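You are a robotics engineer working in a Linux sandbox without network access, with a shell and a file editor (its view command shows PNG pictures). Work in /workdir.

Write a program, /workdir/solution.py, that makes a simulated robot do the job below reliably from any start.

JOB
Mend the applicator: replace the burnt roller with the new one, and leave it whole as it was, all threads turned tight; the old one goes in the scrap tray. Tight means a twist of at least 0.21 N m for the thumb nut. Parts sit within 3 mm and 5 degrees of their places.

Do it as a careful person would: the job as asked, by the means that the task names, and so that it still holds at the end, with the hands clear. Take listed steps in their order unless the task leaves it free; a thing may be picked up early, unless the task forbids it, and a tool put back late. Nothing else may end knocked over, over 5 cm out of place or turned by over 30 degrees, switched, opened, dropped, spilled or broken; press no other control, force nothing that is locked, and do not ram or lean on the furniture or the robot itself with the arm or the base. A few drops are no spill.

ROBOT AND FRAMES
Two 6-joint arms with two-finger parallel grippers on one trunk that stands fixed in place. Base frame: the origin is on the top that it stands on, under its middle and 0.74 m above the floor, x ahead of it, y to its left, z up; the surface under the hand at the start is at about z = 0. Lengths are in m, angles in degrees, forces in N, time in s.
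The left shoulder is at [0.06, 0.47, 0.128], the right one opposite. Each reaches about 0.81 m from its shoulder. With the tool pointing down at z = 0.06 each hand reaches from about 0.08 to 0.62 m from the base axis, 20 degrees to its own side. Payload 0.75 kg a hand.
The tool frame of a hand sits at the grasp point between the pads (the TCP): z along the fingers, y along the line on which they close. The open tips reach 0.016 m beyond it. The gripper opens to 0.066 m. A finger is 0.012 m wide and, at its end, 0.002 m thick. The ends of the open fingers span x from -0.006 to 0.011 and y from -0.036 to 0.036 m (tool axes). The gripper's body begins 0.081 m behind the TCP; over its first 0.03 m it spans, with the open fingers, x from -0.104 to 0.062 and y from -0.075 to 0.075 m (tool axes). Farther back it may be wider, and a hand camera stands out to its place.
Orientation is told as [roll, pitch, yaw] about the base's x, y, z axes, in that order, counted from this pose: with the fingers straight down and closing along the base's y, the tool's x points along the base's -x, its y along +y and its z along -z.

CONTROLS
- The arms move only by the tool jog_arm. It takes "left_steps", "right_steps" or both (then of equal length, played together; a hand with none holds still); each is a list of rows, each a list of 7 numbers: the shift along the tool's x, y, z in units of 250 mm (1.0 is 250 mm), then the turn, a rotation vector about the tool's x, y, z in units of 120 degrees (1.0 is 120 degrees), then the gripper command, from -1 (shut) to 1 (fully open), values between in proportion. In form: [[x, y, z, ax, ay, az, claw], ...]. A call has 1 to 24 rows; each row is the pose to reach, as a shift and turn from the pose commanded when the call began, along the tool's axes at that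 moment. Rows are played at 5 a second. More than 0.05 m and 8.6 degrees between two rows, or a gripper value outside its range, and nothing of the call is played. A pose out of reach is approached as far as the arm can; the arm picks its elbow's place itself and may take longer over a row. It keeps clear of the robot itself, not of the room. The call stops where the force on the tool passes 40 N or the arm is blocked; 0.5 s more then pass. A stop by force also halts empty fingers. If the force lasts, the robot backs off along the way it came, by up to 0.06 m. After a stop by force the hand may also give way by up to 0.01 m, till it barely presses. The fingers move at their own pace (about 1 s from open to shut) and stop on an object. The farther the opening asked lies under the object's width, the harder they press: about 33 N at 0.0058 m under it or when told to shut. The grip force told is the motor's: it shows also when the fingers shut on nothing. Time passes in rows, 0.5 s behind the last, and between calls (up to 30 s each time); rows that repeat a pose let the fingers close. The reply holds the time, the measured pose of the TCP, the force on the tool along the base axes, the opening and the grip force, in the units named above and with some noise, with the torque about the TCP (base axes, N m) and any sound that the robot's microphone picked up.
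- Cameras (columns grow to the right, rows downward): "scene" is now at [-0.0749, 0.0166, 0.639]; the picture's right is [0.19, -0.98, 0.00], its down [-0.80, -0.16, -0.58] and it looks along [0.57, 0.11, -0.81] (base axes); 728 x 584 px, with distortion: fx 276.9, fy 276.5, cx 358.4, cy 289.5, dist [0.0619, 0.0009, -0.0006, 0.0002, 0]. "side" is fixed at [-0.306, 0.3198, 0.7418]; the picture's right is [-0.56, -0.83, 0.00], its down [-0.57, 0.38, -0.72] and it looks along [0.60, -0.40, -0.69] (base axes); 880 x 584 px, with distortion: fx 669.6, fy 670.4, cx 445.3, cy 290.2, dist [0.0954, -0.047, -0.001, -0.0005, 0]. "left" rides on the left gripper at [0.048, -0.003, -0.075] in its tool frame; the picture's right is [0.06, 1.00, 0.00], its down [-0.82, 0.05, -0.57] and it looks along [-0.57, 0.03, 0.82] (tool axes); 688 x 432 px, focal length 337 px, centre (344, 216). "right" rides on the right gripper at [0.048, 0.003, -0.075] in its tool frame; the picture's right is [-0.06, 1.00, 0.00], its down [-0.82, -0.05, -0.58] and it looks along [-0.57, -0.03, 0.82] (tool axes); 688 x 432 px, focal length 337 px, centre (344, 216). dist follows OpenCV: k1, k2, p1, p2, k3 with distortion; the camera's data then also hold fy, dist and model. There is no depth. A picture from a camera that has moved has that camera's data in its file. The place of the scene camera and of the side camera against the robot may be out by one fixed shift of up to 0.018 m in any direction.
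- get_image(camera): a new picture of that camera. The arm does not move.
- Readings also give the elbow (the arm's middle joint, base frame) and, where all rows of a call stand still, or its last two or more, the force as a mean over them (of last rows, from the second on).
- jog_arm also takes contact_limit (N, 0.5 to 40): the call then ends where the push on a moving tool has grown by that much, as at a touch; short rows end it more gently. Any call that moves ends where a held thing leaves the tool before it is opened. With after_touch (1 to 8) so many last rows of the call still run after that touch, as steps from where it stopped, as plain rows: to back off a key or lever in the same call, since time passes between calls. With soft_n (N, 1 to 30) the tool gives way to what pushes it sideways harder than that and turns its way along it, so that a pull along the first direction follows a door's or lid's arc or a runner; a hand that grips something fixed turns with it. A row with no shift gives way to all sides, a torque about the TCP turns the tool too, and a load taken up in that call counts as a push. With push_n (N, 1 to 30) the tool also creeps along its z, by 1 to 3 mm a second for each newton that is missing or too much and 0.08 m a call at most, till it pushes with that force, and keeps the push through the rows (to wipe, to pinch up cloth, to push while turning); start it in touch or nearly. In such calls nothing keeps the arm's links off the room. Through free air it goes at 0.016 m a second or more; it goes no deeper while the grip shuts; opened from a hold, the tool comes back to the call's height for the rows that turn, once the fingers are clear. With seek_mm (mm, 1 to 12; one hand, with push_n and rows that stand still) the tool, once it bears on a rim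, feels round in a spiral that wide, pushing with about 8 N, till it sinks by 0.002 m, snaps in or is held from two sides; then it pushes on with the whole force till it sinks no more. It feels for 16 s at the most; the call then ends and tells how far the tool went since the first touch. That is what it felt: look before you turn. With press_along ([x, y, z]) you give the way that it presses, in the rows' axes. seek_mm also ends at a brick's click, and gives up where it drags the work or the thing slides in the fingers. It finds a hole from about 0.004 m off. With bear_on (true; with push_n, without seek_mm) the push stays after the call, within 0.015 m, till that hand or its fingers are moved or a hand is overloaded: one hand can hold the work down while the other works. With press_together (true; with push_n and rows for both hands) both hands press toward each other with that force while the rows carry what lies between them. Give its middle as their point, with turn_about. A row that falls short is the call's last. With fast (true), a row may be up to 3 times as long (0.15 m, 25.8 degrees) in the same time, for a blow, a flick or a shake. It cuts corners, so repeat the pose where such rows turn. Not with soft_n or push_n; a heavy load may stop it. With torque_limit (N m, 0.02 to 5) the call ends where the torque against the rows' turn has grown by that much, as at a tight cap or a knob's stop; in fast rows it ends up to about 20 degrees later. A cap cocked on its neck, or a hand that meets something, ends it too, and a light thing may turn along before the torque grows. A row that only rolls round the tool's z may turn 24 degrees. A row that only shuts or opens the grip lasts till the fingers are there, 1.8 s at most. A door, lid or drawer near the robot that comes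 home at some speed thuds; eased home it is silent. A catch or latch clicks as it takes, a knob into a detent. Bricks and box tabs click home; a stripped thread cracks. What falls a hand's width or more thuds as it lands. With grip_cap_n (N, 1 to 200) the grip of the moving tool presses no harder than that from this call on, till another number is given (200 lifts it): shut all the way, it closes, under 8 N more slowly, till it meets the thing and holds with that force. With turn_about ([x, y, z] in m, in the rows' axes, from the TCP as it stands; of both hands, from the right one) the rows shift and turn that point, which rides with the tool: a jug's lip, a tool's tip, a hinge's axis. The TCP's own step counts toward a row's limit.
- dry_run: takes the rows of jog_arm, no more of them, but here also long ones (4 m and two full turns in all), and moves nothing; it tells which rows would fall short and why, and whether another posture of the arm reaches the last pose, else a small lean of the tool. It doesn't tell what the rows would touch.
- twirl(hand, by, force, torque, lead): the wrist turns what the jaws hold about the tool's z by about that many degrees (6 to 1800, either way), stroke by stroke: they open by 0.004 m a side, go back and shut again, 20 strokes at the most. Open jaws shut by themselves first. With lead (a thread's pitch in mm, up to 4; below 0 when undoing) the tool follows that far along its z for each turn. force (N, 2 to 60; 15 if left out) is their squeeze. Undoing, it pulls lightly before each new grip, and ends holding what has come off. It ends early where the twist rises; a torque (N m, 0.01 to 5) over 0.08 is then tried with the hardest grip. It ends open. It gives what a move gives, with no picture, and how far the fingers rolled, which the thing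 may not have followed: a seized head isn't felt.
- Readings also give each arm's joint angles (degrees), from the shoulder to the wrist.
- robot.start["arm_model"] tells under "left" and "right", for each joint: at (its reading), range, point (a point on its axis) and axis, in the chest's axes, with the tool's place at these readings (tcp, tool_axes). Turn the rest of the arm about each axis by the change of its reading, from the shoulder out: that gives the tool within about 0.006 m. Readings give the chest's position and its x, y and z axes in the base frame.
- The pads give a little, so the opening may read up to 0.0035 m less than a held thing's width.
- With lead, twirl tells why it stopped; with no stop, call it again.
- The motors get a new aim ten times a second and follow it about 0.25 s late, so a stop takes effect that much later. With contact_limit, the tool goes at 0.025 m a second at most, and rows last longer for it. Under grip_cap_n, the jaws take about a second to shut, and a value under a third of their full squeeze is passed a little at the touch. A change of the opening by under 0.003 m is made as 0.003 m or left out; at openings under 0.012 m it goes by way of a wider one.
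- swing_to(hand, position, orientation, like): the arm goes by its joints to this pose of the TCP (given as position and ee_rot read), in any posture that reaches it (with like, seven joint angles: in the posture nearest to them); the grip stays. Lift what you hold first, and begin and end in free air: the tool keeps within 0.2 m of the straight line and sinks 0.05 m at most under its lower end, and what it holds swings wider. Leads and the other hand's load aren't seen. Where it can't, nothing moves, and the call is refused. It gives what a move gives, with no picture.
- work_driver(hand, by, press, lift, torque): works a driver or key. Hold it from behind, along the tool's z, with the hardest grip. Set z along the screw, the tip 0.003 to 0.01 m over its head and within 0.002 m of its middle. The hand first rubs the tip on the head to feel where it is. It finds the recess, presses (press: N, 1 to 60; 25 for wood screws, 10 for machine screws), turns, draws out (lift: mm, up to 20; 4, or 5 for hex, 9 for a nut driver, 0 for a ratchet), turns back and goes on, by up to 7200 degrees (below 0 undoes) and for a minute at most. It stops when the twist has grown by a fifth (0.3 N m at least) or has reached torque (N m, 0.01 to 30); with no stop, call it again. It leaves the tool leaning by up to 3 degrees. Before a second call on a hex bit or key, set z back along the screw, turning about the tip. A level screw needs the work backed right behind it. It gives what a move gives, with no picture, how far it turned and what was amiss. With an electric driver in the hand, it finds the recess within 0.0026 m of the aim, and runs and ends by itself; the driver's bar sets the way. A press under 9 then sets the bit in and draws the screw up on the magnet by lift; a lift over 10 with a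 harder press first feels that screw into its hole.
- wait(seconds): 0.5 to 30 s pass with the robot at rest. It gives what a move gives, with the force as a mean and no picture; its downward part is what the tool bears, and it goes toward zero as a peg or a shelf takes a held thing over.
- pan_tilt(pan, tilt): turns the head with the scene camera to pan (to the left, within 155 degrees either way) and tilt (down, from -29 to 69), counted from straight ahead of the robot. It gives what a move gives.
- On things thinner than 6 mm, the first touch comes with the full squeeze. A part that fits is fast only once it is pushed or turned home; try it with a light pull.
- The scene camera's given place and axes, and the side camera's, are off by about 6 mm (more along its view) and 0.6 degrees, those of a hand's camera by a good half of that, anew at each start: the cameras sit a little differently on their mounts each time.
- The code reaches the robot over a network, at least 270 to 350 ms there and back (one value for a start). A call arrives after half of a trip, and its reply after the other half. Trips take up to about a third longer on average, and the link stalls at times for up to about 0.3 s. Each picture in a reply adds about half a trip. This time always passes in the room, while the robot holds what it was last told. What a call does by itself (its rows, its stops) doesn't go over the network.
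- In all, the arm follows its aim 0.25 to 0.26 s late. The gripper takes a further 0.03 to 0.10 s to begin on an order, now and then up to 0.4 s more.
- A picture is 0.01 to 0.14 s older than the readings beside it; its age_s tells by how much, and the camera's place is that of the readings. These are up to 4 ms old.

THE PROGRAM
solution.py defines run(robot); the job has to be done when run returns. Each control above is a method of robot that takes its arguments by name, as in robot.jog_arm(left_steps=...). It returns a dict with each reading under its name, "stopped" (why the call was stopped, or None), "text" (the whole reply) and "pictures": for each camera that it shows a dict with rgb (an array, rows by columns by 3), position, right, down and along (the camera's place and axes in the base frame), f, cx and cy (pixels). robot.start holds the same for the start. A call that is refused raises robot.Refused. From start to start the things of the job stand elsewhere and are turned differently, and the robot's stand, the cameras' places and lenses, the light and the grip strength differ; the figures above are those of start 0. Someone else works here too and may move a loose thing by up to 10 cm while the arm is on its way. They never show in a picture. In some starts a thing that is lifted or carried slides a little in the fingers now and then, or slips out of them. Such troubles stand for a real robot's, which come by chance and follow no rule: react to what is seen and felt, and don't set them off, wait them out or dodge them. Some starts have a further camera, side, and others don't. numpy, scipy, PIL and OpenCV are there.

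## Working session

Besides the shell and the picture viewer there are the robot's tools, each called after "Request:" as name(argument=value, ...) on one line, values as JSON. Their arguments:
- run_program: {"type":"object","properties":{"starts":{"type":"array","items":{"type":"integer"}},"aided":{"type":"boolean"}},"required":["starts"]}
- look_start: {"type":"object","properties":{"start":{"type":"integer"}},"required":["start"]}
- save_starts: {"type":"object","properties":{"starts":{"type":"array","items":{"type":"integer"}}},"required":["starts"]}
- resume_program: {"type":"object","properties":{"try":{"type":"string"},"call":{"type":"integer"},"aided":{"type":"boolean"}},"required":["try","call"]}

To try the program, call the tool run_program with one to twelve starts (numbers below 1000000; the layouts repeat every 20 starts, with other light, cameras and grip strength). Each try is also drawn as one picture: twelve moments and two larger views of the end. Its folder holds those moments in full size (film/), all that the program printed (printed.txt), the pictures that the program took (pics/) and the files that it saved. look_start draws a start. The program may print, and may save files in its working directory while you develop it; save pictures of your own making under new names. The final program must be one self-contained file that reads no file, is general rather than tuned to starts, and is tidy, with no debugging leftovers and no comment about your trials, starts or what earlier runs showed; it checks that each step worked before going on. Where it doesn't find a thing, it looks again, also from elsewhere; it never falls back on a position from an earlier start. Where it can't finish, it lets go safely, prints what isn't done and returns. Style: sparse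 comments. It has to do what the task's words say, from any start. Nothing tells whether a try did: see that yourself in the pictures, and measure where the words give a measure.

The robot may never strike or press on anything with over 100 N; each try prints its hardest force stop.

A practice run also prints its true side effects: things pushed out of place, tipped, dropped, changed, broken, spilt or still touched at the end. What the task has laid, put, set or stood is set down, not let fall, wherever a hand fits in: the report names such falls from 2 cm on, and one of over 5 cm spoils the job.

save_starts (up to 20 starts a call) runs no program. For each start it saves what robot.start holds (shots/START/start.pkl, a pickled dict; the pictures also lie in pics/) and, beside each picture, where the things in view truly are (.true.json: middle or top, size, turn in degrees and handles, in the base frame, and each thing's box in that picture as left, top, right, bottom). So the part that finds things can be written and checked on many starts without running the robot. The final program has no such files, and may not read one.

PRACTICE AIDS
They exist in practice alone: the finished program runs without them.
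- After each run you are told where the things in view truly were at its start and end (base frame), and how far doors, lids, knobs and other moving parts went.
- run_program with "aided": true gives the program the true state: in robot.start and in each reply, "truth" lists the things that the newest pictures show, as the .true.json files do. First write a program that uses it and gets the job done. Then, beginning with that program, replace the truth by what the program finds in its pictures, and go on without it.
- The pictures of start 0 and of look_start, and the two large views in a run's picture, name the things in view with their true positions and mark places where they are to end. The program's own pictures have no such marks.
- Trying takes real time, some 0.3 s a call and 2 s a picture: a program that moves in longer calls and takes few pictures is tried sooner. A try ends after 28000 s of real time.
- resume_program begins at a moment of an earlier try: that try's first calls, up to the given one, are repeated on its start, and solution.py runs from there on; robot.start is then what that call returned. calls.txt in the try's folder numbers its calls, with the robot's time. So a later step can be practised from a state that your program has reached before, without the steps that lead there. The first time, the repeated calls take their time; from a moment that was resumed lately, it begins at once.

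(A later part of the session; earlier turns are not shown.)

```bash
cd /workdir && cat src/d_vision.py src/e_arm.py
```

```text
# ---------------------------------------------------------------- outline fitting

def shares(uv):
    """Each point's share of an outline; edges that coincide in the picture count once."""
    weights = 1 / np.exp(-((uv[:, None] - uv) ** 2).sum(-1) / 8).sum(1)
    return weights / weights.sum()


class View:
    """One picture. Poses given to it lead from a thing's frame to the camera's."""

    def __init__(self, picture):
        self.rgb = np.asarray(picture['rgb'], np.float32)
        self.smooth = cv2.GaussianBlur(self.rgb, (0, 0), 0.8)
        self.size = np.array(self.rgb.shape[1::-1])
        self.f = np.array([picture['f'], picture.get('fy', picture['f'])])
        self.centre = np.array([picture['cx'], picture['cy']]) - 0.5
        self.dist = np.array(picture.get('dist', np.zeros(5)), float)
        self.told = pose(squared_up([picture[k] for k in ('right', 'down', 'along')]), picture['position'])
        self.camera, self.doubt = self.told, 3.  # doubt: about the camera's height, in mm
        self.blind = np.zeros(self.rgb.shape[:2], bool)
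        self.ridges = self.table = self.same = None

    def project(self, points):
        q = points[..., :2] / np.maximum(points[..., 2:], 1e-3)
        if self.dist.any():
            k1, k2, p1, p2, k3 = self.dist
            q = np.clip(q, -2, 2)
            x, y = q[..., 0], q[..., 1]
            r = x * x + y * y
            s = 1 + r * (k1 + r * (k2 + r * k3))
            q = np.stack([x * s + 2 * p1 * x * y + p2 * (r + 2 * x * x),
                          y * s + p1 * (r + 2 * y * y) + 2 * p2 * x * y], -1)
        return q * self.f + self.centre

    def pixels(self, world_points):
        return self.project(apply(inv(self.camera), world_points))

    def on_level(self, pixels, z):
        """World points at height z that these pixels show."""
        q = (np.reshape(pixels, (-1, 1, 2)) - self.centre) / self.f
        q = cv2.undistortPoints(q, np.eye(3), self.dist).reshape(-1, 2)
        d = np.column_stack([q, np.ones(len(q))]) @ self.camera[:3, :3].T
        return self.camera[:3, 3] + d * (z - self.camera[2, 3]) / np.minimum(d[:, 2:], -1e-3)

    def sample(self, uv, image=None):
        uv = uv.astype(np.float32)
        return cv2.remap(self.smooth if image is None else image, uv[..., 0], uv[..., 1], cv2.INTER_LINEAR,
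                         borderMode=cv2.BORDER_REPLICATE)

    def sees(self, uv):
        ij = np.clip(uv.round().astype(int), 0, self.size - 1)
        return (uv > 3).all(-1) & (uv < self.size - 4).all(-1) & ~self.blind[ij[..., 1], ij[..., 0]]

    def mask(self, points):
        """Leave out what these world points enclose."""
        seen = apply(inv(self.camera), points)
        uv = self.project(seen[seen[:, 2] > 0.03])
        if len(uv) > 2:
            self.blind |= cv2.fillConvexPoly(np.zeros(self.blind.shape, np.uint8), cv2.convexHull(uv.astype(np.int32)), 1) > 0

    def compare(self, earlier):
        """Note where nothing has changed since an earlier picture. Tells the pixels of what has."""
        now, then = (np.log(cv2.GaussianBlur(view.rgb, (0, 0), 1.2) + 12) for view in (self, earlier))
        change = np.abs(now - then).max(2)
        sure = cv2.dilate(np.uint8(self.blind | earlier.blind), np.ones((7, 7))) == 0
        self.same = np.float32(sure & (cv2.dilate(change, np.ones((5, 5))) < 0.07))
        _, _, stats, middles = cv2.connectedComponentsWithStats(np.uint8(sure & (change > 0.14)))
        return middles[1:][stats[1:, cv2.CC_STAT_AREA] > 15]

    def colours(self, points, image=None):
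        """Colours of those points (in the camera's frame) that are in the picture."""
        uv = self.project(points)
        uv = uv[(points[:, 2] > 0.02) & self.sees(uv)]
        return self.sample(uv[None], image)[0] if len(uv) else np.zeros((0, 3))

    def tints(self, points):
        """Brightness, redness and yellowness against the table, as logarithms."""
        if self.table is None:
            grid = np.mgrid[0.05:0.42:0.015, -0.35:0.36:0.015, 0:1].reshape(3, -1).T
            colours = self.colours(apply(inv(self.camera), grid))
            if len(colours) < 20:
                colours = self.smooth[::20, ::20].reshape(-1, 3)
            redness = np.log((colours[:, 0] + 3) / (colours[:, 1] + 3))
            colours = colours[redness < np.percentile(redness, 15) + 0.2]
            self.table = np.median(colours[colours.sum(1) >= np.percentile(colours.sum(1), 40)], axis=0)
        r, g, b = np.log((self.colours(points) + 3) / (self.table + 3)).T
        return np.column_stack([g, r - g, g - b])

    def outline(self, shapes, T, others=(), spacing=5.):
        """Visible edge points of the shapes, with their pixels and normals."""
        eye = inv(T)[:3, 3]
        step = spacing * np.clip(norm(eye) * 0.85, 0.07, 0.8) / self.f[0]
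        points, along = (np.concatenate(x) for x in zip(*[e for s in shapes for e in s.edges(eye, step)]))
        seen = apply(T, points)
        keep = (seen[:, 2] > 0.02) & self.sees(self.project(seen))
        for group, place in [(shapes, T), *others]:
            local, eye = apply(inv(place), seen), inv(place)[:3, 3]
            for shape in group:
                keep &= ~shape.hides(local, eye)
        points, uv = points[keep], self.project(seen[keep])
        tangent = unit(self.project(apply(T, points + 1e-4 * along[keep])) - uv)
        return points, uv, tangent[:, ::-1] * [1, -1]

    def crossings(self, uv, normal, reach):
        """Offsets and strengths of the picture's edges along each normal."""
        s = np.arange(-reach - 1.5, reach + 1.6, 0.5)
        line = uv[:, None] + s[:, None] * normal[:, None]
        beside = (normal[:, ::-1] * [1, -1])[:, None]
        colour = sum(self.sample(line + k * beside) for k in (-1.2, 0, 1.2)) / 3
        g = norm(colour[:, 2:] - colour[:, :-2], axis=2) / np.sqrt(colour[:, 1:-1].mean(2) + 15)
        a, b, c = g[:, :-2], g[:, 1:-1], g[:, 2:]
        peak = (b > a) & (b >= c)
        g = b * peak
        strength = g ** 2 / (g ** 2 + 1) * np.sqrt(g / (g.max(1, keepdims=True) + 1e-6))
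        return s[2:-2] + 0.25 * peak * (a - c) / np.minimum(a - 2 * b + c, -1e-6), strength

    def best_shifts(self, uv, normal, reach, count=3):
        """Shifts in the picture that lay an outline best on edges of the same direction."""
        if self.ridges is None:
            soft = cv2.GaussianBlur(self.rgb, (0, 0), 1.6)
            scale = 8 * np.sqrt(soft.mean(2, keepdims=True) + 15)
            gx, gy = cv2.Sobel(soft, -1, 1, 0) / scale, cv2.Sobel(soft, -1, 0, 1) / scale
            xx, xy, yy = (gx * gx).sum(2), (gx * gy).sum(2), (gy * gy).sum(2)
            angles = np.arange(12, dtype=np.float32) * np.pi / 12
            g = [np.sqrt(np.abs(xx * c * c + 2 * xy * c * s + yy * s * s)) for c, s in zip(np.cos(angles), np.sin(angles))]
            g = [np.maximum(g[k] - g[k - 6], 0) * ~self.blind for k in range(12)]
            self.ridges = [np.pad(x / (x + 0.5), 80) for x in g]
        reach = int(min(reach, 80))
        side, corners = 2 * reach + 1, uv.round().astype(int) + 80 - reach
        kinds = np.round(np.arctan2(normal[:, 1], normal[:, 0]) * 12 / np.pi).astype(int) % 12
        score = sum(self.ridges[k][v:v + side, u:u + side] * w for (u, v), k, w in zip(corners, kinds, shares(uv).tolist()))
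        tops = np.argwhere(score >= cv2.dilate(score, np.ones((9, 9), np.uint8)))
        tops = tops[np.argsort(-score[tuple(tops.T)])[:count]]
        return [(score[v, u], np.array([u, v]) - reach) for v, u in tops]


class Fit:
    """Pose of shapes in a view, drawn toward a guess.

    slack is how far the guess may be off: shifts (mm) and turns about the pivot, along the given axes.
    quality is the share of the outline that lies on edges.
    """

    def __init__(self, view, shapes, guess, slack, pivot=(0, 0, 0), others=(), axes=np.eye(3)):
        self.view, self.shapes, self.guess, self.others, self.axes = view, shapes, guess, others, axes
        self.slack, self.pivot = np.array(slack, float), np.array(pivot, float)
        self.T, self.quality, self.count = guess, 0., 0

    def at(self, x):
        return self.guess @ nudge(np.r_[self.axes @ x[:3], self.axes @ x[3:]], self.pivot)

    def flow(self, x, points):
        uv = self.view.project(apply(self.at(x), points))
        return np.stack([self.view.project(apply(self.at(x + 0.01 * e), points)) - uv for e in np.eye(6)], -1) / 0.01

    def refine(self, x=np.zeros(6), widths=(5, 3, 2, 1.5, 1, 1, 0.8)):
        for width in widths:
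            points, uv, normal = self.view.outline(self.shapes, self.at(x), self.others)
            if len(points) < 8:
                return self
            offset, strength = self.view.crossings(uv, normal, np.ceil(2.5 * width + 1))
            J = np.einsum('nij,ni->nj', self.flow(x, points), normal)
            dx = np.zeros(6)
            for _ in range(3):
                w = strength * np.exp(-0.5 * ((offset - (J @ dx)[:, None]) / width) ** 2)
                total = w.sum(1)
                trust = total / (total + 0.3) / (2 * width) ** 2
                aim = (w * offset).sum(1) / (total + 1e-9)
                dx = np.linalg.solve(J.T @ (J * trust[:, None]) + np.diag(self.slack ** -2),
                                     J.T @ (trust * aim) - x / self.slack ** 2)
            x = x + dx
        hits = (strength * (np.abs(offset - (J @ dx)[:, None]) < 1.2)).max(1)
        quality = hits @ shares(uv)
        if quality > self.quality:
            self.T, self.quality, self.count, self.x = self.at(x), quality, len(points), x
            self.points, self.hits = points, hits
        return self

    @property
    def pose(self):
        return self.view.camera @ self.T

    def tint(self, share=1.):
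        """The tint within the outline, taken from its darkest share."""
        middle = self.points.mean(0)
        tints = self.view.tints(apply(self.T, middle + 0.65 * (self.points - middle)))
        tints = tints[np.argsort(tints[:, 0])[:int(share * len(tints))]]
        return np.median(tints, axis=0) if len(tints) else np.full(3, np.inf)

    def search(self, reach, starts=(np.zeros(6),), tries=3):
        seeds = []
        for start in starts:
            points, uv, normal = self.view.outline(self.shapes, self.at(start), self.others, spacing=7.)
            if len(points) < 8:
                continue
            middle = points.mean(0)
            for score, shift in self.view.best_shifts(uv, normal, reach):
                goal, x = self.view.project(apply(self.at(start), middle)) + shift, start
                for _ in range(2):
                    J, give = self.flow(x, middle), self.slack ** 2 * [1, 1, 1, 1, 1, 0]
                    miss = goal - self.view.project(apply(self.at(x), middle))
                    x = x + give * (J.T @ np.linalg.solve((J * give) @ J.T + 0.01 * np.eye(2), miss))
                seeds.append((score, x))
        for _, x in sorted(seeds, key=lambda seed: -seed[0])[:tries]:
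            self.refine(x, widths=(3, 2, 2, 1.5, 1, 1, 0.8))
        return self


def sightings(view, shapes, lie, spots, yaws, spread):
    """Likely poses, best first, of a thing within spread of the spots; lie is its pose over a spot."""
    back, found = inv(view.camera), []
    for x, y, z in spots:
        seen = apply(back, [x, y, z])
        if seen[2] < 0.05 or not view.sees(view.project(seen)):
            continue
        for yaw in yaws:
            points, uv, normal = view.outline(shapes, back @ standing(x, y, z, yaw) @ lie, spacing=4.)
            if len(points) < 10:
                continue
            middle = apply(standing(x, y, z, yaw) @ lie, points.mean(0))
            for score, shift in view.best_shifts(uv, normal, spread * view.f[0] / seen[2] + 2, 2):
                step = view.on_level(view.pixels(middle) + shift, middle[2])[0] - middle
                if norm(step) < 2 * spread:
                    found.append((score * len(points) / (len(points) + 8), x + step[0], y + step[1], z, yaw))
    given = np.full((1, 4), np.inf)
    for _, *place in sorted(found, reverse=True):
        if norm((given - place) * [1, 1, 2, 0.6 * MM], axis=1).min() > 0.012:
            given = np.vstack([given, place])
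            yield standing(*place) @ lie


def variants(axis, values):
    return [np.eye(6)[axis] * value for value in values]


def finger_outline(side, width):
    return (FINGER + [0, width / 2 / MM, 0]) * [1, side, 1]


def finger_mask(view, mount, width):
    mask = np.zeros(view.blind.shape, np.uint8)
    for side in (-1, 1):
        top, a, b, c, low = view.project(apply(inv(mount), finger_outline(side, width) * MM))
        knee = a + (top - a) * 72 / (top - a)[1]
        corners = [a, b, c, c + 3 * (low - c), (side * 2000, 2000), (side * 2000, knee[1]), knee]
        cv2.fillPoly(mask, [np.round(corners).astype(np.int32)], 1)
    return cv2.dilate(mask, np.ones((7, 7), np.uint8)) > 0


def fit_mount(view, mount, width):
    """Where a hand camera truly sits, from the outline of the fingers."""
    shapes = []
    for side in (-1, 1):
        top, a, b, c, low = finger_outline(side, width)
        shapes += [Lines(top, a), Lines(b, c), Lines(b, c), Lines(c, low)]
    depths = [np.r_[mount[:3, 2] * d, 0, 0, 0] for d in np.arange(-12, 12.1, 1.5)]
    fit = Fit(view, shapes, inv(mount), (3, 3, 5, 0.3, 0.3, 0.3), mount[:3, 3]).search(30, depths)
    return inv(fit.T), fit.quality



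# ---------------------------------------------------------------- arms

JOINTS = [0, 1, 3, 4, 5, 6]
OPEN = 0.066


def tool_axes(rpy):
    return Rotation.from_euler('xyz', rpy, degrees=True).as_matrix() @ FINGERS_DOWN


class Chain:
    def __init__(self, model, chest):
        self.at, self.range = np.array(model['at'])[JOINTS], np.array(model['range'])[JOINTS]
        self.axes = unit(np.array(model['axis'])[JOINTS] @ chest[:3, :3].T)
        self.points = apply(chest, np.array(model['point'])[JOINTS])
        self.home = chest @ pose(squared_up(model['tool_axes']), model['tcp'])

    def links(self, q):
        T, axes, points = np.eye(4), [], []
        for axis, point, R in zip(self.axes, self.points, turn(self.axes * (q - self.at)[:, None])):
            axes.append(T[:3, :3] @ axis)
            points.append(apply(T, point))
            T = T @ pose(R, point - R @ point)
        return T @ self.home, np.array(axes), np.array(points)

    def tool(self, q):
        return self.links(q)[0]

    def solve(self, goal, q):
        """Joint angles for a pose, near q, or None."""
        for _ in range(40):
            T, axes, points = self.links(q)
            miss = gap(T, goal)
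            if np.abs(miss).max() < 0.01:
                return q
            J = np.hstack([np.radians(np.cross(axes, T[:3, 3] - points)) / MM, axes]).T
            step = np.linalg.solve(J.T @ J + 1e-4 * np.eye(6), J.T @ miss)
            q = q + step * min(1, 25 / np.abs(step).max())
        return None


class Arm:
    """One arm. Poses are true ones, as far as the calibration knows.

    A joint sticks while its command lies within a band round its angle, so each command leads by that band's edge.
    """

    def __init__(self, robot, name):
        self.robot, self.name, self.side = robot, name, 1 if name == 'left' else -1
        start = robot.start
        self.chain = Chain(start['arm_model'][name], pose(squared_up(start['chest axes']), start['chest position']))
        self.shoulder = self.chain.points[1]
        self.errors = np.zeros(12)  # of the joints' readings, and of the camera's mount
        self.claw, self.command, self.anchored = 1., None, False
        self.drift, self.way = np.zeros(6), np.zeros(6)
        self.held, self.hold = None, None  # the part in the fingers, and its pose in the tool's frame
        self.read(start)
        self.mount = inv(self.chain.tool(self.q)) @ View(start['pictures'][name]).told
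        self.rest = facing(self.shoulder[0] + 0.09, self.shoulder[1] - 0.19 * self.side, 0.26, -45 * self.side)

    def read(self, reply):
        told = pose(tool_axes(reply[self.name + '_ee_rot']), reply[self.name + '_position'])
        angles = np.array(reply[self.name + '_joint angles'])[JOINTS]
        exact = self.chain.solve(told, angles)
        self.q = angles if exact is None else exact
        self.width, self.squeeze = reply[self.name + '_grip_width'], reply[self.name + '_grasp_force']
        self.support, self.twist = reply[self.name + '_force'][2], -told[:3, 2] @ reply[self.name + '_moment']
        return reply

    def tool_at(self, q):
        return self.chain.tool(q + self.errors[:6])

    @property
    def tool(self):
        return self.tool_at(self.q)

    def camera(self, q, errors):
        return self.chain.tool(q + errors[:6]) @ nudge(errors[6:], UP * 0.01) @ self.mount

    @property
    def eye(self):
        """The camera in the tool's frame."""
        return nudge(self.errors[6:], UP * 0.01) @ self.mount

    def picture(self):
        return View(self.robot.get_image(camera=self.name)['pictures'][self.name])

    def look(self):
        view = self.picture()
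        view.q, view.camera = self.q, self.camera(self.q, self.errors)
        view.blind = finger_mask(view, self.mount, self.width)
        return view

    def load(self):
        """The held part as something that hides others from the hand's camera."""
        return [(self.held.shapes, inv(self.eye) @ self.hold)] if self.held else []

    def hide_in(self, view):
        joints = self.chain.links(self.q + self.errors[:6])[2]
        ball = 0.045 * np.vstack([np.eye(3), -np.eye(3)])
        for a, b in ((1, 2), (2, 4)):
            view.mask(np.vstack([joints[a] + ball, joints[b] + ball]))
        view.mask((apply(self.tool, hand_points(OPEN)[0])[:, None] + ball / 2).reshape(-1, 3))

    def bearing(self, point):
        out = point - self.shoulder
        return np.degrees(np.arctan2(out[1], out[0]))

    def angles(self, goal, near=None):
        """Readings at which the tool is at this pose, or None."""
        wrist = apply(goal, -0.2 * UP)
        if norm(wrist - self.shoulder) > 0.62:
            return None
        if near is None:
            bearing = self.bearing(wrist)
            near = np.array([-self.side * bearing, 20, 60, 0, 100, 0])
            near[5] = -self.side * wrap(bearing - yaw_of(goal @ pose(FINGERS_DOWN)))
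        q = self.chain.solve(goal, near + self.errors[:6])
        if q is None:
            return None
        q = q - self.errors[:6]
        margin = np.array([5, 3, 22, 5, 3, 5])
        return q if (q > self.chain.range[:, 0] + margin).all() and (q < self.chain.range[:, 1] - margin).all() else None

    def band(self, q):
        reach = norm((self.chain.tool(q)[:3, 3] - self.shoulder)[:2])
        return (np.array([0, 0.12 - 3.07 * reach, -0.43, 0, 0.03, 0]) + self.drift,
                np.array([0.1, 0.2 + 1.9 * reach, 0.48, 0.04, 0.22, 0.1]))

    def at_ease(self):
        return self.chain.tool(self.q + self.band(self.q)[0])

    def anchor(self):
        """Make the command known again. Only in free air."""
        self.drift, self.way, self.anchored = np.zeros(6), np.zeros(6), True
        self.command = self.at_ease()
        rpy = Rotation.from_matrix(self.command[:3, :3] @ FINGERS_DOWN).as_euler('xyz', degrees=True)
        with suppress(self.robot.Refused):
            self.read(self.robot.swing_to(hand=self.name, position=self.command[:3, 3].tolist(), orientation=rpy.tolist(),
                                          like=np.insert(self.q, 2, 0).tolist()))

    def play(self, steps, claws=None, **options):
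        """Play steps from the commanded pose. Tells why the call was stopped, if it was."""
        rows = [[*(step[:3, 3] / 0.25).tolist(), *(turn_of(step) / 120).tolist(), claw]
                for step, claw in zip(steps, claws or [self.claw] * len(steps))]
        return self.jog(rows, steps[-1], **options)

    def jog(self, rows, step, **options):
        try:
            stopped = self.read(self.robot.jog_arm(**{self.name + '_steps': rows}, **options))['stopped']
        except self.robot.Refused as reason:
            raise Trouble(f'a move was refused: {reason}') from None
        self.command = self.chain.tool(self.q) if stopped else self.command @ step
        self.anchored = self.anchored and not stopped
        if self.held and (self.width < self.held.width - 0.008 or stopped and 'left the tool' in stopped):
            part, self.held = self.held, None
            part.last_seen = self.tool[:3, 3]
            raise Trouble(f'the {part.name} slipped from the fingers')
        return stopped

    def line(self, *goals, pace=25., q=None):
        """Joint angles along straight lines through the goals, pace mm apart, or None."""
        q = self.q if q is None else q
        path, here = [], self.tool_at(q)
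        for goal in goals:
            d = gap(here, goal)
            count = int(np.ceil(max(norm(d[:3]) / pace, norm(d[3:]) / 5.5, 0.5)))
            for k in range(1, count + 1):
                q = self.angles(between(here, goal, k / count), q)
                if q is None:
                    return None
                path.append(q)
            here = goal
        return path

    def sweep(self, start, end):
        """Joint angles from start to end, each joint at its own steady pace."""
        tools = [self.tool_at(q) for q in np.linspace(start, end, 9)]
        steps = np.array([gap(a, b) for a, b in zip(tools, tools[1:])])
        count = 8 * max(norm(steps[:, :3], axis=1).max() / 22, norm(steps[:, 3:], axis=1).max() / 5.5)
        return list(np.linspace(start, end, int(count) + 2)[1:])

    def follow(self, path, free=True):
        last, commands = self.q, []
        for q in path:
            middle, half = self.band(q)
            moving = np.abs(q - last) > 0.02
            self.way = np.where(moving, np.sign(q - last), self.way)
            self.aim = q + middle + half * self.way
            commands.append(self.chain.tool(self.aim))
            last = np.where(moving, q, last)
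        d = gap(self.command, commands[0])
        count = int(max(norm(d[:3]) / 45, norm(d[3:]) / 8)) + 1
        commands = [between(self.command, commands[0], k / count) for k in range(1, count)] + commands + commands[-1:]
        for k in range(0, len(commands), 24):
            stopped = self.play([inv(self.command) @ T for T in commands[k:k + 24]])
            if stopped:
                raise Trouble(f'the {self.name} arm was stopped: {stopped}')
        if free:
            self.drift = self.drift + 0.35 * np.clip(path[-1] - self.q, -1, 1)

    def move(self, *goals, pace=25., free=True):
        """Go in straight lines through the goals. Tells by how much the tool is off the last one."""
        path = self.line(*goals, pace=pace)
        if path is None:
            raise Trouble(f'the {self.name} hand does not reach {goals[-1][:3, 3].round(2)}')
        self.follow(path, free)
        return gap(goals[-1], self.tool)

    def rise(self, height, pace=12.):
        """Go straight up, as far as the arm reaches. Tells by how much the tool falls short."""
        for share in np.arange(1, 0, -0.1):
            if self.line(raised(self.tool, height * share), pace=pace):
                return -self.move(raised(self.tool, height * share), pace=pace, free=False)[2] * MM
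        return 0.

    def lower(self, goal, start, step, push):
        """Come down on the goal's vertical in steps till the tool bears on something. Tells how far above the goal."""
        free = max(self.support, 4.)
        for height in np.arange(start - step, -0.012, -step):
            miss = self.move(raised(goal, height), free=False)
            if self.support > free + push or miss[2] > 3 + push / 2:
                break
        return self.tool[2, 3] - goal[2, 3]

    def roll(self, angle, pace=20., **options):
        """Turn about the tool's z alone."""
        count = int(np.ceil(abs(angle) / pace))
        rows = [[0., 0., 0., 0., 0., float(angle * k / count / 120), self.claw] for k in range(1, count + 1)]
        return self.jog(rows, pose(turn(UP * angle)), **options)

    def grip(self, width, force=200.):
        before, self.claw = self.claw, float(np.clip(2 * width / OPEN - 1, -1, 1))
        self.way = np.zeros(6)
        self.play([inv(self.command) @ self.at_ease()] * 3, [before, self.claw, self.claw], grip_cap_n=force)


class Calibration:
    """Errors of both arms and the applicator's place, fitted to all views of the applicator."""

    PIVOT = np.array([0, -0.02, 0.08])
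    ARM_SLACK = np.array([2.5] * 6 + [0.7] * 3 + [0.35] * 3)

    def __init__(self, arms, rough):
        self.arms, self.rough, self.sights = arms, rough, []
        self.x = np.zeros(3 + 12 * len(arms))
        self.slack = np.r_[12, 12, 2, np.tile(self.ARM_SLACK, len(arms))]

    def place(self, x=None):
        x = self.x if x is None else x
        return self.rough @ standing(x[0] * MM, x[1] * MM, 0, x[2])

    def share(self, arm):
        return 3 + 12 * self.arms.index(arm) + np.arange(12)

    def knows(self, arm):
        return sum(sight[0] is arm for sight in self.sights)

    def miss(self, x, arm, q, T):
        seen = inv(self.place(x)) @ arm.camera(q, x[self.share(arm)]) @ T
        return np.r_[(apply(seen, self.PIVOT) - self.PIVOT) / MM / 0.7, turn_of(seen) / 0.3]

    def add(self, arm, q, T):
        self.sights.append((arm, q, T))
        for _ in range(3):
            H, g = np.diag(self.slack ** -2), -self.x / self.slack ** 2
            for sight in self.sights:
                miss, used = self.miss(self.x, *sight), np.r_[0, 1, 2, self.share(sight[0])]
                J = np.zeros((6, len(self.x)))
                for k in used:
                    J[:, k] = (self.miss(self.x + 0.01 * np.eye(len(self.x))[k], *sight) - miss) / 0.01
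                H, g = H + J.T @ J, g - J.T @ miss
            self.x = self.x + np.linalg.solve(H, g)
        for each in self.arms:
            each.errors = self.x[self.share(each)]
```

```bash
cd /workdir && cat src/f_world.py
```

```text
# ---------------------------------------------------------------- things

THREAD = 0.008  # how high above its seat the nut comes free
TABLE_TINT = np.array([(-0.75, 0.35), (-0.1, 0.1), (-0.12, 0.12)])


def within(tints, bounds):
    return ((bounds[:, 0] < tints) & (tints < bounds[:, 1])).all(-1)


def circle(middle, radius):
    a = np.linspace(0, 2 * np.pi, 24, endpoint=False)
    return middle + radius * np.column_stack([np.cos(a), np.sin(a), 0 * a])


def table_spots(step, x=(0, 0.56), y=(-0.45, 0.46)):
    return np.mgrid[x[0]:x[1]:step, y[0]:y[1]:step, 0:1].reshape(3, -1).T


def grasp(spot, pad, yaw=0, tilt=0):
    """The tool in a part's frame, when spot on the part lies at pad on the tool (mm)."""
    return facing(*np.array(spot) * MM, yaw) @ pose(turn((0, tilt, 0))) @ pose(None, -np.array(pad) * MM)


class Thing:
    """tint bounds its brightness, redness and yellowness; clear is the least quality of a true fit from near by."""

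    def __init__(self, name, shapes, tint, clear, radius, yaws):
        self.name, self.shapes, self.tint, self.clear, self.radius = name, shapes, np.array(tint), clear, radius
        self.lies, self.middle, self.dark_share = [(np.eye(4), yaws)], np.zeros(3), 1.
        self.pose, self.last_seen, self.seated = None, None, False
        self.before = None  # a picture from the head, taken before the thing was last moved

    def lose(self):
        if self.pose is not None:
            self.last_seen = apply(self.pose, self.middle)
        self.pose, self.seated = None, False

    @property
    def may_have_fallen(self):
        return False

    def looks_like(self, fit, leeway=0.):
        least = self.clear if norm(fit.T[:3, 3]) < 0.4 else 0.43
        return fit.quality > least - leeway and fit.count > 13 and bool(within(fit.tint(self.dark_share), self.tint))


class Part(Thing):
    """A part that slides down pins to its seat, from entry above it. tilts are the other ways in which it may lie."""

    def __init__(self, name, shapes, tint, clear, radius, seat, entry, width, grasps, tilts=(), yaws=(0,)):
        super().__init__(name, shapes, tint, clear, radius, yaws)
        self.seat, self.entry, self.width, self.opening = standing(*seat), entry, width, width + 0.02
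        self.rise = 0.  # how far above its seat it rests
        self.grasps = self.pulls = grasps
        self.points = np.concatenate([p for shape in shapes for z in (-1, 1) for p, _ in shape.edges(np.array([1, 1, z]), 0.008)])
        self.middle = UP * self.points[:, 2].max() / 2
        self.spins = [standing(0, 0, 0, yaw) for yaw in (range(0, 360, 15) if len(yaws) == 1 else (0,))]
        for tilt in tilts:
            T = pose(turn((0, tilt, 0))) @ pose(None, -self.middle)
            self.lies.append((raised(T, -apply(T, self.points)[:, 2].min()), range(0, 360, 20) if tilt % 180 else (0,)))

    def lose(self):
        if self.pose is not None and self.before is not None:
            self.before.mask(apply(self.pose, self.points))
        super().lose()

    @property
    def may_have_fallen(self):
        return self.last_seen is not None

    @property
    def rest(self):
        return raised(self.seat, self.rise)

    @property
    def stands(self):
        return lean_of(self.pose) < 10 and self.pose[2, 3] < 0.005

    @property
    def lift(self):
        return self.entry - self.rise + 0.02 if self.seated else 0.06


def roller(name, tint, clear, dark_share):
    grasps = [grasp((0, 0, 35), (2, 0, 2), tilt=tilt) for tilt in (0, 10, -10, 20, -20)]
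    grasps += [grasp((0, 0, 31), (3.5, 0, 8), tilt=tilt) for tilt in (40, -50)] + [grasp((0, 0, 26), (3, 0, 8), tilt=90)]
    part = Part(name, ROLLER, tint, clear, 0.018, (0, 0, 0.034), 0.064, 0.0358, grasps, tilts=(90,))
    part.dark_share = dark_share
    part.spins += [nudge(np.array([0, 0, 0, 180, 0, 0]), part.middle) @ spin for spin in part.spins]
    return part


def thumb_nut():
    grasps = [grasp((0, 0, 14), (0, 0, 6))]
    grasps += [grasp((0, 0, 13), (3.5, 0, 9), tilt=tilt) for tilt in (20, -20, 40, -50)]
    grasps += [grasp((0, 0, 11), (3.5, 0, 11), tilt=tilt) for tilt in (130, -140)]
    return Part('thumb nut', NUT, [(-2.8, -0.9), (-0.25, 0.15), (-0.35, 0.1)], 0.44, 0.016,
                (0, -0.046, 0.099), 0.014, 0.0305, grasps, tilts=(90, 180, 42))


def bridge():
    """It is put on by the stud's hole, where a push does not tip it, and pulled off between pillar and roller."""
    part = Part('bridge', BRIDGE, [(-1.6, 0.4), (0.03, 0.4), (0.27, 1.1)], 0.56, 0.05, (0, -0.035, 0.087), 0.026, 0.0257,
                [grasp((0, -9, 6), (3.3, 0, 12), yaw) for yaw in (90, -90)], yaws=range(0, 360, 15))
    part.pulls = [grasp((0, 11.5, 6), (3.3, 0, 12), yaw) for yaw in (90, -90)]
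    return part


class Bench:
    """What is known of the things on the table."""

    def __init__(self):
        self.machine = Thing('applicator', MACHINE, [(-9, 9)] * 3, 0.36, 0.15, range(-30, 31, 10))
        self.leaflet = Thing('leaflet', LEAFLET, [(-0.6, 0.9), (-0.15, 0.1), (-0.22, 0.1)], 0.43, 0.21, range(-125, -54, 7))
        self.tray = Thing('scrap tray', TRAY, [(-1.8, 0), (0.38, 1.4), (-0.3, 0.3)], 0.42, 0.085, range(0, 180, 12))
        self.nut, self.bridge = thumb_nut(), bridge()
        self.old = roller('burnt roller', [(-2.1, -0.4), (0.14, 0.68), (-0.15, 0.65)], 0.38, 0.5)
        self.new = roller('new roller', [(-0.9, 0.6), (-0.2, 0.08), (-0.28, 0.08)], 0.35, 1.)
        self.parts = [self.nut, self.bridge, self.old, self.new]
        self.nut.seated = self.bridge.seated = self.old.seated = True
        self.overview = None  # the head camera's latest picture

    @property
    def scrapped(self):
        if self.old.pose is None or self.tray.pose is None:
            return False
        middle = apply(inv(levelled(self.tray.pose)) @ self.old.pose, self.old.middle)
        return bool((np.abs(middle) < (0.05, 0.04, 0.042)).all())

    def set_machine(self, T):
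        self.machine.pose = T
        for part in self.parts:
            if part.seated:
                part.pose = T @ part.rest

    def assembly(self, but=None):
        return MACHINE + [s for part in self.parts if part.seated and part is not but for s in placed(part.shapes, part.rest)]

    def things(self, but=None):
        return [thing for thing in (self.machine, self.leaflet, self.tray, *self.parts)
                if thing.pose is not None and thing is not but]

    def solids(self, but=None):
        return STAND + [Placed(shape, thing.pose) for thing in self.things(but) for shape in thing.shapes
                        if not isinstance(shape, Lines)]

    def floors(self, thing, step, **bounds):
        """A grid of spots on which a thing could lie: on the table, the applicator or the tray."""
        if not thing.may_have_fallen:
            return table_spots(step, **bounds)
        shapes = placed(self.assembly(), self.machine.pose) + placed(TRAY, self.tray.pose)
        spots, heights = table_spots(step / 3, **bounds), np.arange(0.1, 0, -0.001)
        columns = (spots[:, None] + heights[:, None] * UP).reshape(-1, 3)
        inside = distance(shapes, columns).reshape(len(spots), -1) < 0
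        spots[:, :2] = np.round(spots[:, :2] / step) * step
        spots[:, 2] = np.where(inside.any(1), heights[inside.argmax(1)], 0)
        return np.unique(spots[~inside[:, 0]], axis=0)

    def in_sight(self, view, points, shapes):
        hidden = np.any([shape.hides(points, view.camera[:3, 3]) for shape in shapes], axis=0)
        return apply(inv(view.camera), points[~hidden])

    def share(self, view, points, tint=TABLE_TINT, also=()):
        """How many of these points are in sight, and the share of them that has this tint."""
        tints = view.tints(self.in_sight(view, points, [*self.solids(), *also]))
        return len(tints), within(tints, tint).sum() / (len(tints) + 1)

    def news(self, thing):
        """Places where something has turned up in the overview since a thing was last moved."""
        if thing.before is None:
            return []
        for part in self.parts:
            if part.pose is not None:
                self.overview.mask(apply(part.pose, part.points))
        places = [self.overview.on_level(pixel, 0.02)[0] for pixel in self.overview.compare(thing.before)]
        return [place for place in places if -0.05 < place[0] < 0.65 and abs(place[1]) < 0.5]

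    def ruled_out(self, part, T):
        """Whether the overview shows that nothing has come to lie at this pose."""
        view, points = self.overview, apply(T, part.middle + 0.6 * (part.points - part.middle))
        if view.same is None or part.before is None:
            return False
        return view.colours(self.in_sight(view, points, self.solids(part)), view.same).sum() > 0.5 * len(points)

    def bare(self, middle, radius):
        count, share = self.share(self.overview, np.vstack([circle(middle, radius * k) for k in (0.3, 0.65, 1)]))
        return count > 55 and share > 0.85

    def fit(self, view, thing, T, slack, others=()):
        """A fit of a thing near the pose T, with the slack along the table's axes."""
        shapes = self.assembly() if thing is self.machine else thing.shapes
        return Fit(view, shapes, inv(view.camera) @ T, slack, thing.middle, [(self.solids(thing), inv(view.camera)), *others],
                   T[:3, :3].T)

    def find(self, view, thing, spots, spread):
        """The best fit of a thing near one of the spots, or None. Only what has fallen may lie in any way."""
        solids, shapes = self.solids(thing), self.assembly() if thing is self.machine else thing.shapes
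        fallen = thing.may_have_fallen

        def possible(T):
            middle = apply(T, [thing.middle]) + 0.004 * UP
            if distance(solids, middle)[0] < 0.006 or any(s.hides(middle + 0.01 * UP, view.camera[:3, 3])[0] for s in solids):
                return False
            if not fallen:
                return True
            points = apply(T, thing.points)
            return -0.012 < min(distance(solids, points).min(), points[:, 2].min()) < 0.005 and not self.ruled_out(thing, T)

        def merit(fit):
            return fit.quality * fit.count / (fit.count + 10)

        def apart(fit):
            count, share = self.share(view, circle(fit.pose[:3, 3] * [1, 1, 0], thing.radius + 0.012), also=placed(shapes, fit.pose))
            return fallen or thing not in self.parts or share > 0.5

        def refined(T):
            return self.fit(view, thing, T, (10, 10, view.doubt, 0.5, 0.5, 6)).refine(widths=(3, 2, 1.5, 1, 1))

        fits = [refined(T) for lie, yaws in thing.lies[:None if fallen else 1]
                for T in islice(filter(possible, sightings(view, shapes, lie, spots, yaws, spread)), 10)]
        if fits and thing is self.bridge:
            fits.append(refined(max(fits, key=merit).pose @ standing(0, 0, 0, 180)))
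        fits = sorted((fit for fit in fits if thing.looks_like(fit, 0.2) and apart(fit)), key=merit, reverse=True)
        if fallen and fits:
            askew = max((self.fit(view, thing, fit.pose, (6, 6, 6, 12, 12, 8)).refine() for fit in fits[:4]), key=merit)
            if merit(askew) > merit(fits[0]) + 0.1:
                fits = [askew]
        return fits[0] if fits and thing.looks_like(fits[0]) else None
```

```bash
cd /workdir && cat src/g_hands.py
```

```text
# ---------------------------------------------------------------- looking and handling

class Hands:
    """Finding, taking and setting down."""

    def __init__(self, robot):
        self.robot, self.bench = robot, Bench()
        self.arms = [Arm(robot, 'left'), Arm(robot, 'right')]
        self.calibration = None

    def nearest_arm(self, point=None):
        if point is None:
            point = (self.bench.machine.pose @ self.bench.nut.seat)[:3, 3]
        return min(self.arms, key=lambda arm: norm(arm.shoulder - point))

    # ------------------------------------------------------------ from afar

    def look_around(self, camera='scene'):
        """A picture of the bench. The applicator, once known, tells where the camera truly is."""
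        view, machine = View(self.robot.get_image(camera=camera)['pictures'][camera]), self.bench.machine
        for arm in self.arms:
            arm.hide_in(view)
        view.doubt = 12.
        if machine.pose is not None:
            fit = self.bench.fit(view, machine, machine.pose, (20, 20, 12, 0.5, 0.5, 2)).search(30)
            if machine.looks_like(fit):
                view.camera, view.doubt = levelled(machine.pose) @ inv(fit.T), 3.
        return view

    def look_over(self):
        self.clear_hands()
        self.bench.overview = self.look_around()
        return self.bench.overview

    def overviews(self):
        """One picture after another: ahead, from the side camera if there is one, and with the head turned."""
        yield self.look_over()
        if 'side' in self.robot.start['pictures']:
            self.clear_hands()
            yield self.look_around('side')
        pan, tilt = self.robot.start['head pan, tilt']
        for aside in (40, -40):
            self.clear_hands()
            self.robot.pan_tilt(pan=aside, tilt=60)
            view = self.look_around()
            self.robot.pan_tilt(pan=pan, tilt=tilt)
            yield view

    def get_ready(self):
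        for arm in self.arms:
            arm.anchor()
            mount, quality = fit_mount(View(self.robot.start['pictures'][arm.name]), arm.mount, arm.width)
            arm.follow(arm.sweep(arm.q, arm.angles(arm.rest)))
            if quality < 0.6:
                mount, quality = max((mount, quality), fit_mount(arm.picture(), arm.mount, arm.width), key=lambda x: x[1])
            arm.mount = mount

    def survey(self):
        bench = self.bench
        if bench.overview is None:
            self.get_ready()
        for view in self.overviews():
            if bench.machine.pose is None and (fit := bench.find(view, bench.machine, table_spots(0.1), 0.06)):
                bench.set_machine(levelled(fit.pose))
                view.camera, view.doubt = bench.machine.pose @ inv(fit.T), 3.
            for thing, spots, spread in ((bench.leaflet, table_spots(0.15, (0.3, 0.7)), 0.09),
                                         (bench.tray, table_spots(0.1), 0.06), (bench.new, table_spots(0.06), 0.036)):
                if thing.pose is None and bench.machine.pose is not None and (fit := bench.find(view, thing, spots, spread)):
                    thing.pose = fit.pose
            if len(bench.things()) == 7:
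                break
        if bench.machine.pose is None:
            raise Trouble('the applicator was not found')
        self.calibration = Calibration(self.arms, bench.machine.pose)
        for part in bench.parts:
            part.before = bench.overview

    def hints(self, thing):
        """Places where a lost thing may be, the likeliest first."""
        bench = self.bench
        near = bench.machine.pose[:3, 3] if thing.last_seen is None else thing.last_seen
        for view in self.overviews():
            if view is bench.overview and thing.last_seen is not None:
                yield from sorted([near, *bench.news(thing)], key=lambda place: norm(place - near) or 0.2)[:5]
            if fit := bench.find(view, thing, bench.floors(thing, 0.06), 0.036):
                yield apply(fit.pose, thing.middle)
        yield from sorted(table_spots(0.12, (0.1, 0.47), (-0.36, 0.37)), key=lambda point: norm(point - near))[:14]

    def search(self, thing):
        for point in self.hints(thing):
            if self.look_for(thing, point, 0.19, 0.14):
                if thing.seated or thing is self.bench.tray or self.look_for(thing, apply(thing.pose, thing.middle), 0.1, 0.03):
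                    return
                thing.pose = None
        thing.before = None
        raise Trouble(f'the {thing.name} was not found')

    # ------------------------------------------------------------ from near

    def look_for(self, thing, point, height, reach):
        """Look round a point with the nearer hand."""
        bench, arm = self.bench, self.nearest_arm(point)
        self.calibrate(arm)
        goal = self.viewpoint(arm, point, height)
        if goal is None:
            return False
        arm.grip(OPEN)
        self.travel(arm, goal)
        view = arm.look()
        if thing in bench.parts and thing.pose is None and norm((point - (bench.machine.pose @ thing.seat)[:3, 3])[:2]) < 0.04:
            self.sight(arm, view)
            if self.on_pins(view, thing):
                return True
        step = min(0.04, reach / 2)
        spots = bench.floors(thing, step, x=point[0] + np.array([-reach, reach]), y=point[1] + np.array([-reach, reach]))
        fit = bench.find(view, thing, spots, 0.65 * step)
        if fit:
            thing.pose = fit.pose
        return bool(fit)

    def sight(self, arm, view):
        """Fit the applicator in a hand's view, and learn the arm's errors from it."""
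        bench, known = self.bench, self.calibration.knows(arm)
        slack, reach = [((12, 12, 10, 3, 3, 3), 70), ((4, 4, 4, 1.5, 1.5, 1.5), 30), ((2, 2, 2, 1, 1, 1), 16)][min(known, 2)]
        fit = Fit(view, bench.assembly(), inv(view.camera) @ self.calibration.place(), slack, Calibration.PIVOT, arm.load())
        fit.search(reach, variants(5, (-4, 0, 4) if known == 0 else (0,)), tries=5 if known == 0 else 3)
        if fit.quality < 0.36 or fit.count < 80:
            raise Trouble(f'the {arm.name} hand does not make out the applicator')
        before = self.calibration.place()
        self.calibration.add(arm, view.q, fit.T)
        shift = self.calibration.place() @ inv(before)
        for thing in bench.things():
            thing.pose = shift @ thing.pose
        bench.overview.camera = shift @ bench.overview.camera
        view.camera = arm.camera(view.q, arm.errors)
        bench.set_machine(fit.pose)
        return fit

    def on_pins(self, view, part):
        """Whether a part is seen on its pins; notes how far above its seat."""
        fit = self.bench.fit(view, part, self.bench.machine.pose @ part.seat, (0.4, 0.4, 8, 0.5, 0.5, 0.5))
        for height in np.arange(0, 11, 2.5):
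            fit.refine(np.eye(6)[2] * height, widths=(3, 2, 1.5, 1, 1))
        if part.looks_like(fit) and norm(fit.x[:2]) < 1.5:
            part.seated, part.rise = True, float(np.clip(fit.x[2] * MM, 0, THREAD))
            part.pose = self.bench.machine.pose @ part.rest
        else:
            part.lose()
        return fit if part.seated else None

    def spot(self, arm, view, thing, spread):
        """Renew a thing's pose from a hand's view."""
        if thing.seated:
            return self.sight(arm, view)
        fit = self.bench.fit(view, thing, thing.pose, (spread / MM, spread / MM, 2, 0.7, 0.7, 8), arm.load())
        fit.search(spread * view.f[0] / norm(fit.guess[:3, 3]) + 6, tries=4)
        if not thing.looks_like(fit):
            thing.lose()
            raise Trouble(f'the {thing.name} is not where it was')
        thing.pose = fit.pose
        return fit

    def see_hold(self, arm, view):
        """Renew how the held part sits in the fingers. It is taken to have moved far only if that fits clearly better."""
        shapes, pads = placed(arm.held.shapes, arm.hold), (0.002, 0, 0.006)
        fit = Fit(view, shapes, inv(arm.eye), (3, 0.7, 3, 0.5, 0.5, 1.5), pads).search(30)
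        far = 48 if fit.quality < arm.held.clear + 0.15 else 8
        starts = variants(4, range(-far, far + 1, 8)) + variants(0, range(-far, far + 1, 16))
        moved = Fit(view, shapes, inv(arm.eye), (far / 2, 0.7, 5, 1.5, far, 1.5), pads).search(50, starts, len(starts))
        if moved.quality > fit.quality + 0.07:
            fit = moved
        if fit.quality < arm.held.clear:
            raise Trouble(f'the {arm.held.name} cannot be made out in the fingers')
        arm.hold = arm.eye @ fit.T @ arm.hold
        return fit

    def viewpoint(self, arm, point, height, turned=0.):
        """A pose from which the hand's camera sees a point, turned away from looking straight outward, or None."""
        solids = self.bench.solids(arm.held)
        for back, up in sorted(product(np.arange(-0.04, 0.25, 0.02), (0, 0.03, 0.06, 0.09)), key=lambda x: abs(x[0]) + 2 * x[1]):
            T = standing(*point[:2], height + up, arm.bearing(point)) @ standing(-back, 0, 0, turned) @ facing(-0.02, 0, 0, 0)
            q = arm.angles(T)
            if q is not None and q[2] > 45 and self.room(arm, [T], OPEN, solids).min() > 0.01:
                return T
        return None

    def calibrate(self, arm):
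        for height, turned in ((0.21, 0), (0.18, 50), (0.165, -50), (0.19, 25), (0.2, -25)):
            if self.calibration.knows(arm) >= 3:
                return
            goal = self.viewpoint(arm, apply(self.bench.machine.pose, (0, -0.02, 0)), height, turned)
            if goal is not None:
                self.travel(arm, goal)
                with suppress(Trouble):
                    self.sight(arm, arm.look())
        if self.calibration.knows(arm) < 2:
            raise Trouble(f'the {arm.name} hand does not make out the applicator')

    # ------------------------------------------------------------ moving

    def room(self, arm, tools, width, solids, loaded=True):
        """The room to spare at each point of the hand and its load, at these poses."""
        points, needs = hand_points(width)
        if loaded and arm.held:
            points, needs = np.vstack([points, apply(arm.hold, arm.held.points)]), np.r_[needs, [0.002] * len(arm.held.points)]
        points = np.concatenate([apply(T, points) for T in tools])
        return np.minimum(distance(solids, points), points[:, 2] + 0.004) - np.tile(needs, len(tools))

    def travel(self, arm, goal):
        """Go to a pose in free air, no higher than needed."""
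        self.clear_hands(but=arm)
        if not arm.anchored:
            arm.anchor()
        solids, end, best = self.bench.solids(arm.held), arm.angles(goal), (-np.inf, None)
        if end is None:
            raise Trouble(f'the {arm.name} hand does not reach {goal[:3, 3].round(2)}')
        for height in np.arange(min(arm.tool[2, 3], goal[2, 3], 0.26), 0.27, 0.02):
            up, down = self.climb(arm, arm.q, height), self.climb(arm, end, height)
            across = arm.sweep(up[-1], down[-1])
            room = self.room(arm, [arm.tool_at(q) for q in across], arm.width, solids).min()
            if room > best[0] + 0.002:
                best = room, up[1:] + across + down[-2::-1]
            if room > 0.012:
                break
        if best[0] < min(0, self.room(arm, [arm.tool], arm.width, solids).min() - 0.002):
            raise Trouble(f'the {arm.name} hand has no free way')
        arm.follow(best[1])

    def climb(self, arm, q, height):
        """Joint angles straight up to a height, or as far as the arm reaches."""
        path = [q]
        for rise in np.arange(0.02, height - arm.tool_at(q)[2, 3] + 0.015, 0.02):
            higher = arm.angles(raised(arm.tool_at(q), rise), path[-1])
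            if higher is None:
                break
            path.append(higher)
        return path

    def withdraw(self, arm):
        if norm(gap(arm.tool, arm.rest)[:3]) > 40:
            self.travel(arm, arm.rest)

    def clear_hands(self, but=None):
        for arm in self.arms:
            if arm is not but:
                self.withdraw(arm)

    def effort(self, arm, tool, lift, width, solids):
        """How awkward it is to come down to this pose from so far above it."""
        low = arm.angles(tool) if tilt_of(tool) < 56 else None
        high = None if low is None else arm.angles(raised(tool, lift), low)
        if high is None or high[2] < 36 or arm.angles(tool @ pose(None, -min(lift, 0.055) * UP), low) is None:
            return np.inf
        room = self.room(arm, [tool, raised(tool, lift / 2), raised(tool, lift)], width, solids, loaded=False)
        if room.min() < 0:
            return np.inf
        return np.exp(-room / 0.006).sum() / 25 + 3 * (25 / (high[2] - 11)) ** 2 + (low[5] / 170) ** 4 + (tilt_of(tool) / 22) ** 2

    def easiest(self, arm, part, grip, places, lift):
        """The least effort with which a part is held at one of these places, and its pose there."""
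        solids, poses = self.bench.solids(part), [T @ spin for T in places for spin in part.spins]
        efforts = [self.effort(arm, T @ grip, lift, part.opening, solids) for T in poses]
        return (min(efforts), poses[np.argmin(efforts)]) if poses else (np.inf, None)

    def plan(self, part, places, lift, most_tilt=180):
        """The arm, the grasp and the part's two poses that best bring it to one of the places, or None."""
        least, best = np.inf, None
        grips = [grip for grip in (part.pulls if part.seated else part.grasps) if tilt_of(grip) < most_tilt]
        for arm, grip in product(self.arms, grips):
            first, start = self.easiest(arm, part, grip, [part.pose], part.lift)
            if first < least:
                last, end = self.easiest(arm, part, grip, places, lift)
                if first + last < least:
                    least, best = first + last, (arm, grip, start, end)
        return best

    def rightable(self, part, T):
        """Whether a part at this pose can be stood up in one go."""
        grips = [grip for grip in part.grasps if tilt_of(grip) < 56]
        return any(np.isfinite(self.easiest(arm, part, grip, [T], 0.06)[0]) for arm, grip in product(self.arms, grips))

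    def free_spots(self, part, near):
        """Batches of poses on bare table with room for the fingers, the nearest first: upright ones, then lying ones."""
        bench, spots = self.bench, table_spots(0.03, (0.08, 0.42), (-0.39, 0.4))
        room = distance(bench.solids(part), spots + 0.005 * UP) - part.radius
        cost = norm((spots - near)[:, :2], axis=1) + 3 * np.maximum(0.07 - room, 0)
        bare = (spots[k] for k in np.argsort(cost) if room[k] > 0.03 and bench.bare(spots[k], part.radius + 0.02))
        bare = list(islice(bare, 48))
        for k in range(0, len(bare), 4):
            yield [standing(*spot, yaw) for spot in bare[k:k + 4] for yaw in (range(-90, 91, 30) if part is bench.bridge else (0,))]
        for spot, (lie, yaws) in product(bare[:24:3], part.lies[1:2]):
            yield [T for yaw in yaws[::2] if self.rightable(part, T := standing(*spot, yaw) @ lie)]

    # ------------------------------------------------------------ taking and leaving

    def take(self, arm, part, grip, start):
        """Grip a part and lift it clear."""
        spin = inv(part.pose) @ start

        def tool():
            return part.pose @ spin @ grip

        self.calibrate(arm)
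        arm.grip(part.opening if part.seated else OPEN)
        for back, spread in ((0.05, 0.003),) if part.seated else ((0.09, 0.025), (0.055, 0.006)):
            goal = tool()
            if back > 0.06 and self.effort(arm, goal @ pose(None, -back * UP), 0., OPEN, self.bench.solids()) == np.inf:
                back = 0.055
            self.travel(arm, goal @ pose(None, -back * UP))
            self.spot(arm, arm.look(), part, spread)
            if norm(gap(goal, tool())[:3]) > 25 or norm(gap(goal, tool())[3:]) > 20:
                raise Trouble(f'the {part.name} lies elsewhere now')
        if not part.seated:
            arm.grip(part.opening)
        goal = tool()
        part.before = self.bench.overview
        arm.move(raised(goal, 0.035), pace=10)
        if arm.move(raised(goal, 0.012), pace=8, free=False)[2] > 5 or arm.move(goal, pace=4, free=False)[2] > 5:
            raise Trouble(f'the fingers do not get down beside the {part.name}')
        arm.grip(0)
        lift = part.lift
        part.lose()
        if abs(arm.width - part.width) > 0.004:
            raise Trouble(f'the fingers missed the {part.name}')
        arm.held, arm.hold = part, inv(arm.tool) @ goal @ inv(grip)
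        arm.hold[1, 3] = inv(grip)[1, 3]
        if arm.rise(lift, pace=8) > 0.015:
            arm.move(goal, pace=8, free=False)
            arm.held = None
            raise Trouble(f'the {part.name} sticks')
        self.see_hold(arm, arm.look())

    def let_go(self, arm):
        """Open the fingers, and go up till the camera sees the part."""
        part = arm.held
        part.pose, arm.held = arm.tool @ arm.hold, None
        arm.grip(part.opening)
        arm.rise(0.05)

    def set_down(self, arm, place, floor=TABLE_TINT, by_feel=False):
        """Carry the held part to a place on a level surface of this tint, and leave it there."""
        part = arm.held
        self.travel(arm, raised(place @ inv(arm.hold), 0.065))
        view = arm.look()
        if not by_feel:
            self.see_hold(arm, view)
        foot = np.r_[apply(place, part.middle)[:2], apply(place, part.points)[:, 2].min() + 0.001]
        around = np.vstack([circle(foot, part.radius * k) for k in (0.7, 1.1, 1.5)])
        count, share = self.bench.share(view, around, floor, placed(part.shapes, arm.tool @ arm.hold))
        if count > 15 and share < 0.6:
            self.bench.overview = self.look_around()
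            raise Trouble(f'the place for the {part.name} is not free')
        goal, clear = place @ inv(arm.hold), 0.04 if by_feel else 0.008
        arm.move(raised(goal, clear + 0.012), pace=12)
        arm.move(raised(goal, clear), pace=5, free=False)
        if abs(arm.lower(goal, clear, 0.002, 4)) > 0.007 and not by_feel:
            raise Trouble(f'the {part.name} does not come to rest where it should')
        self.let_go(arm)
        part.pose = place
        if tilt_of(goal) < 25:
            self.spot(arm, arm.look(), part, 0.005)
        else:
            part.lose()
```

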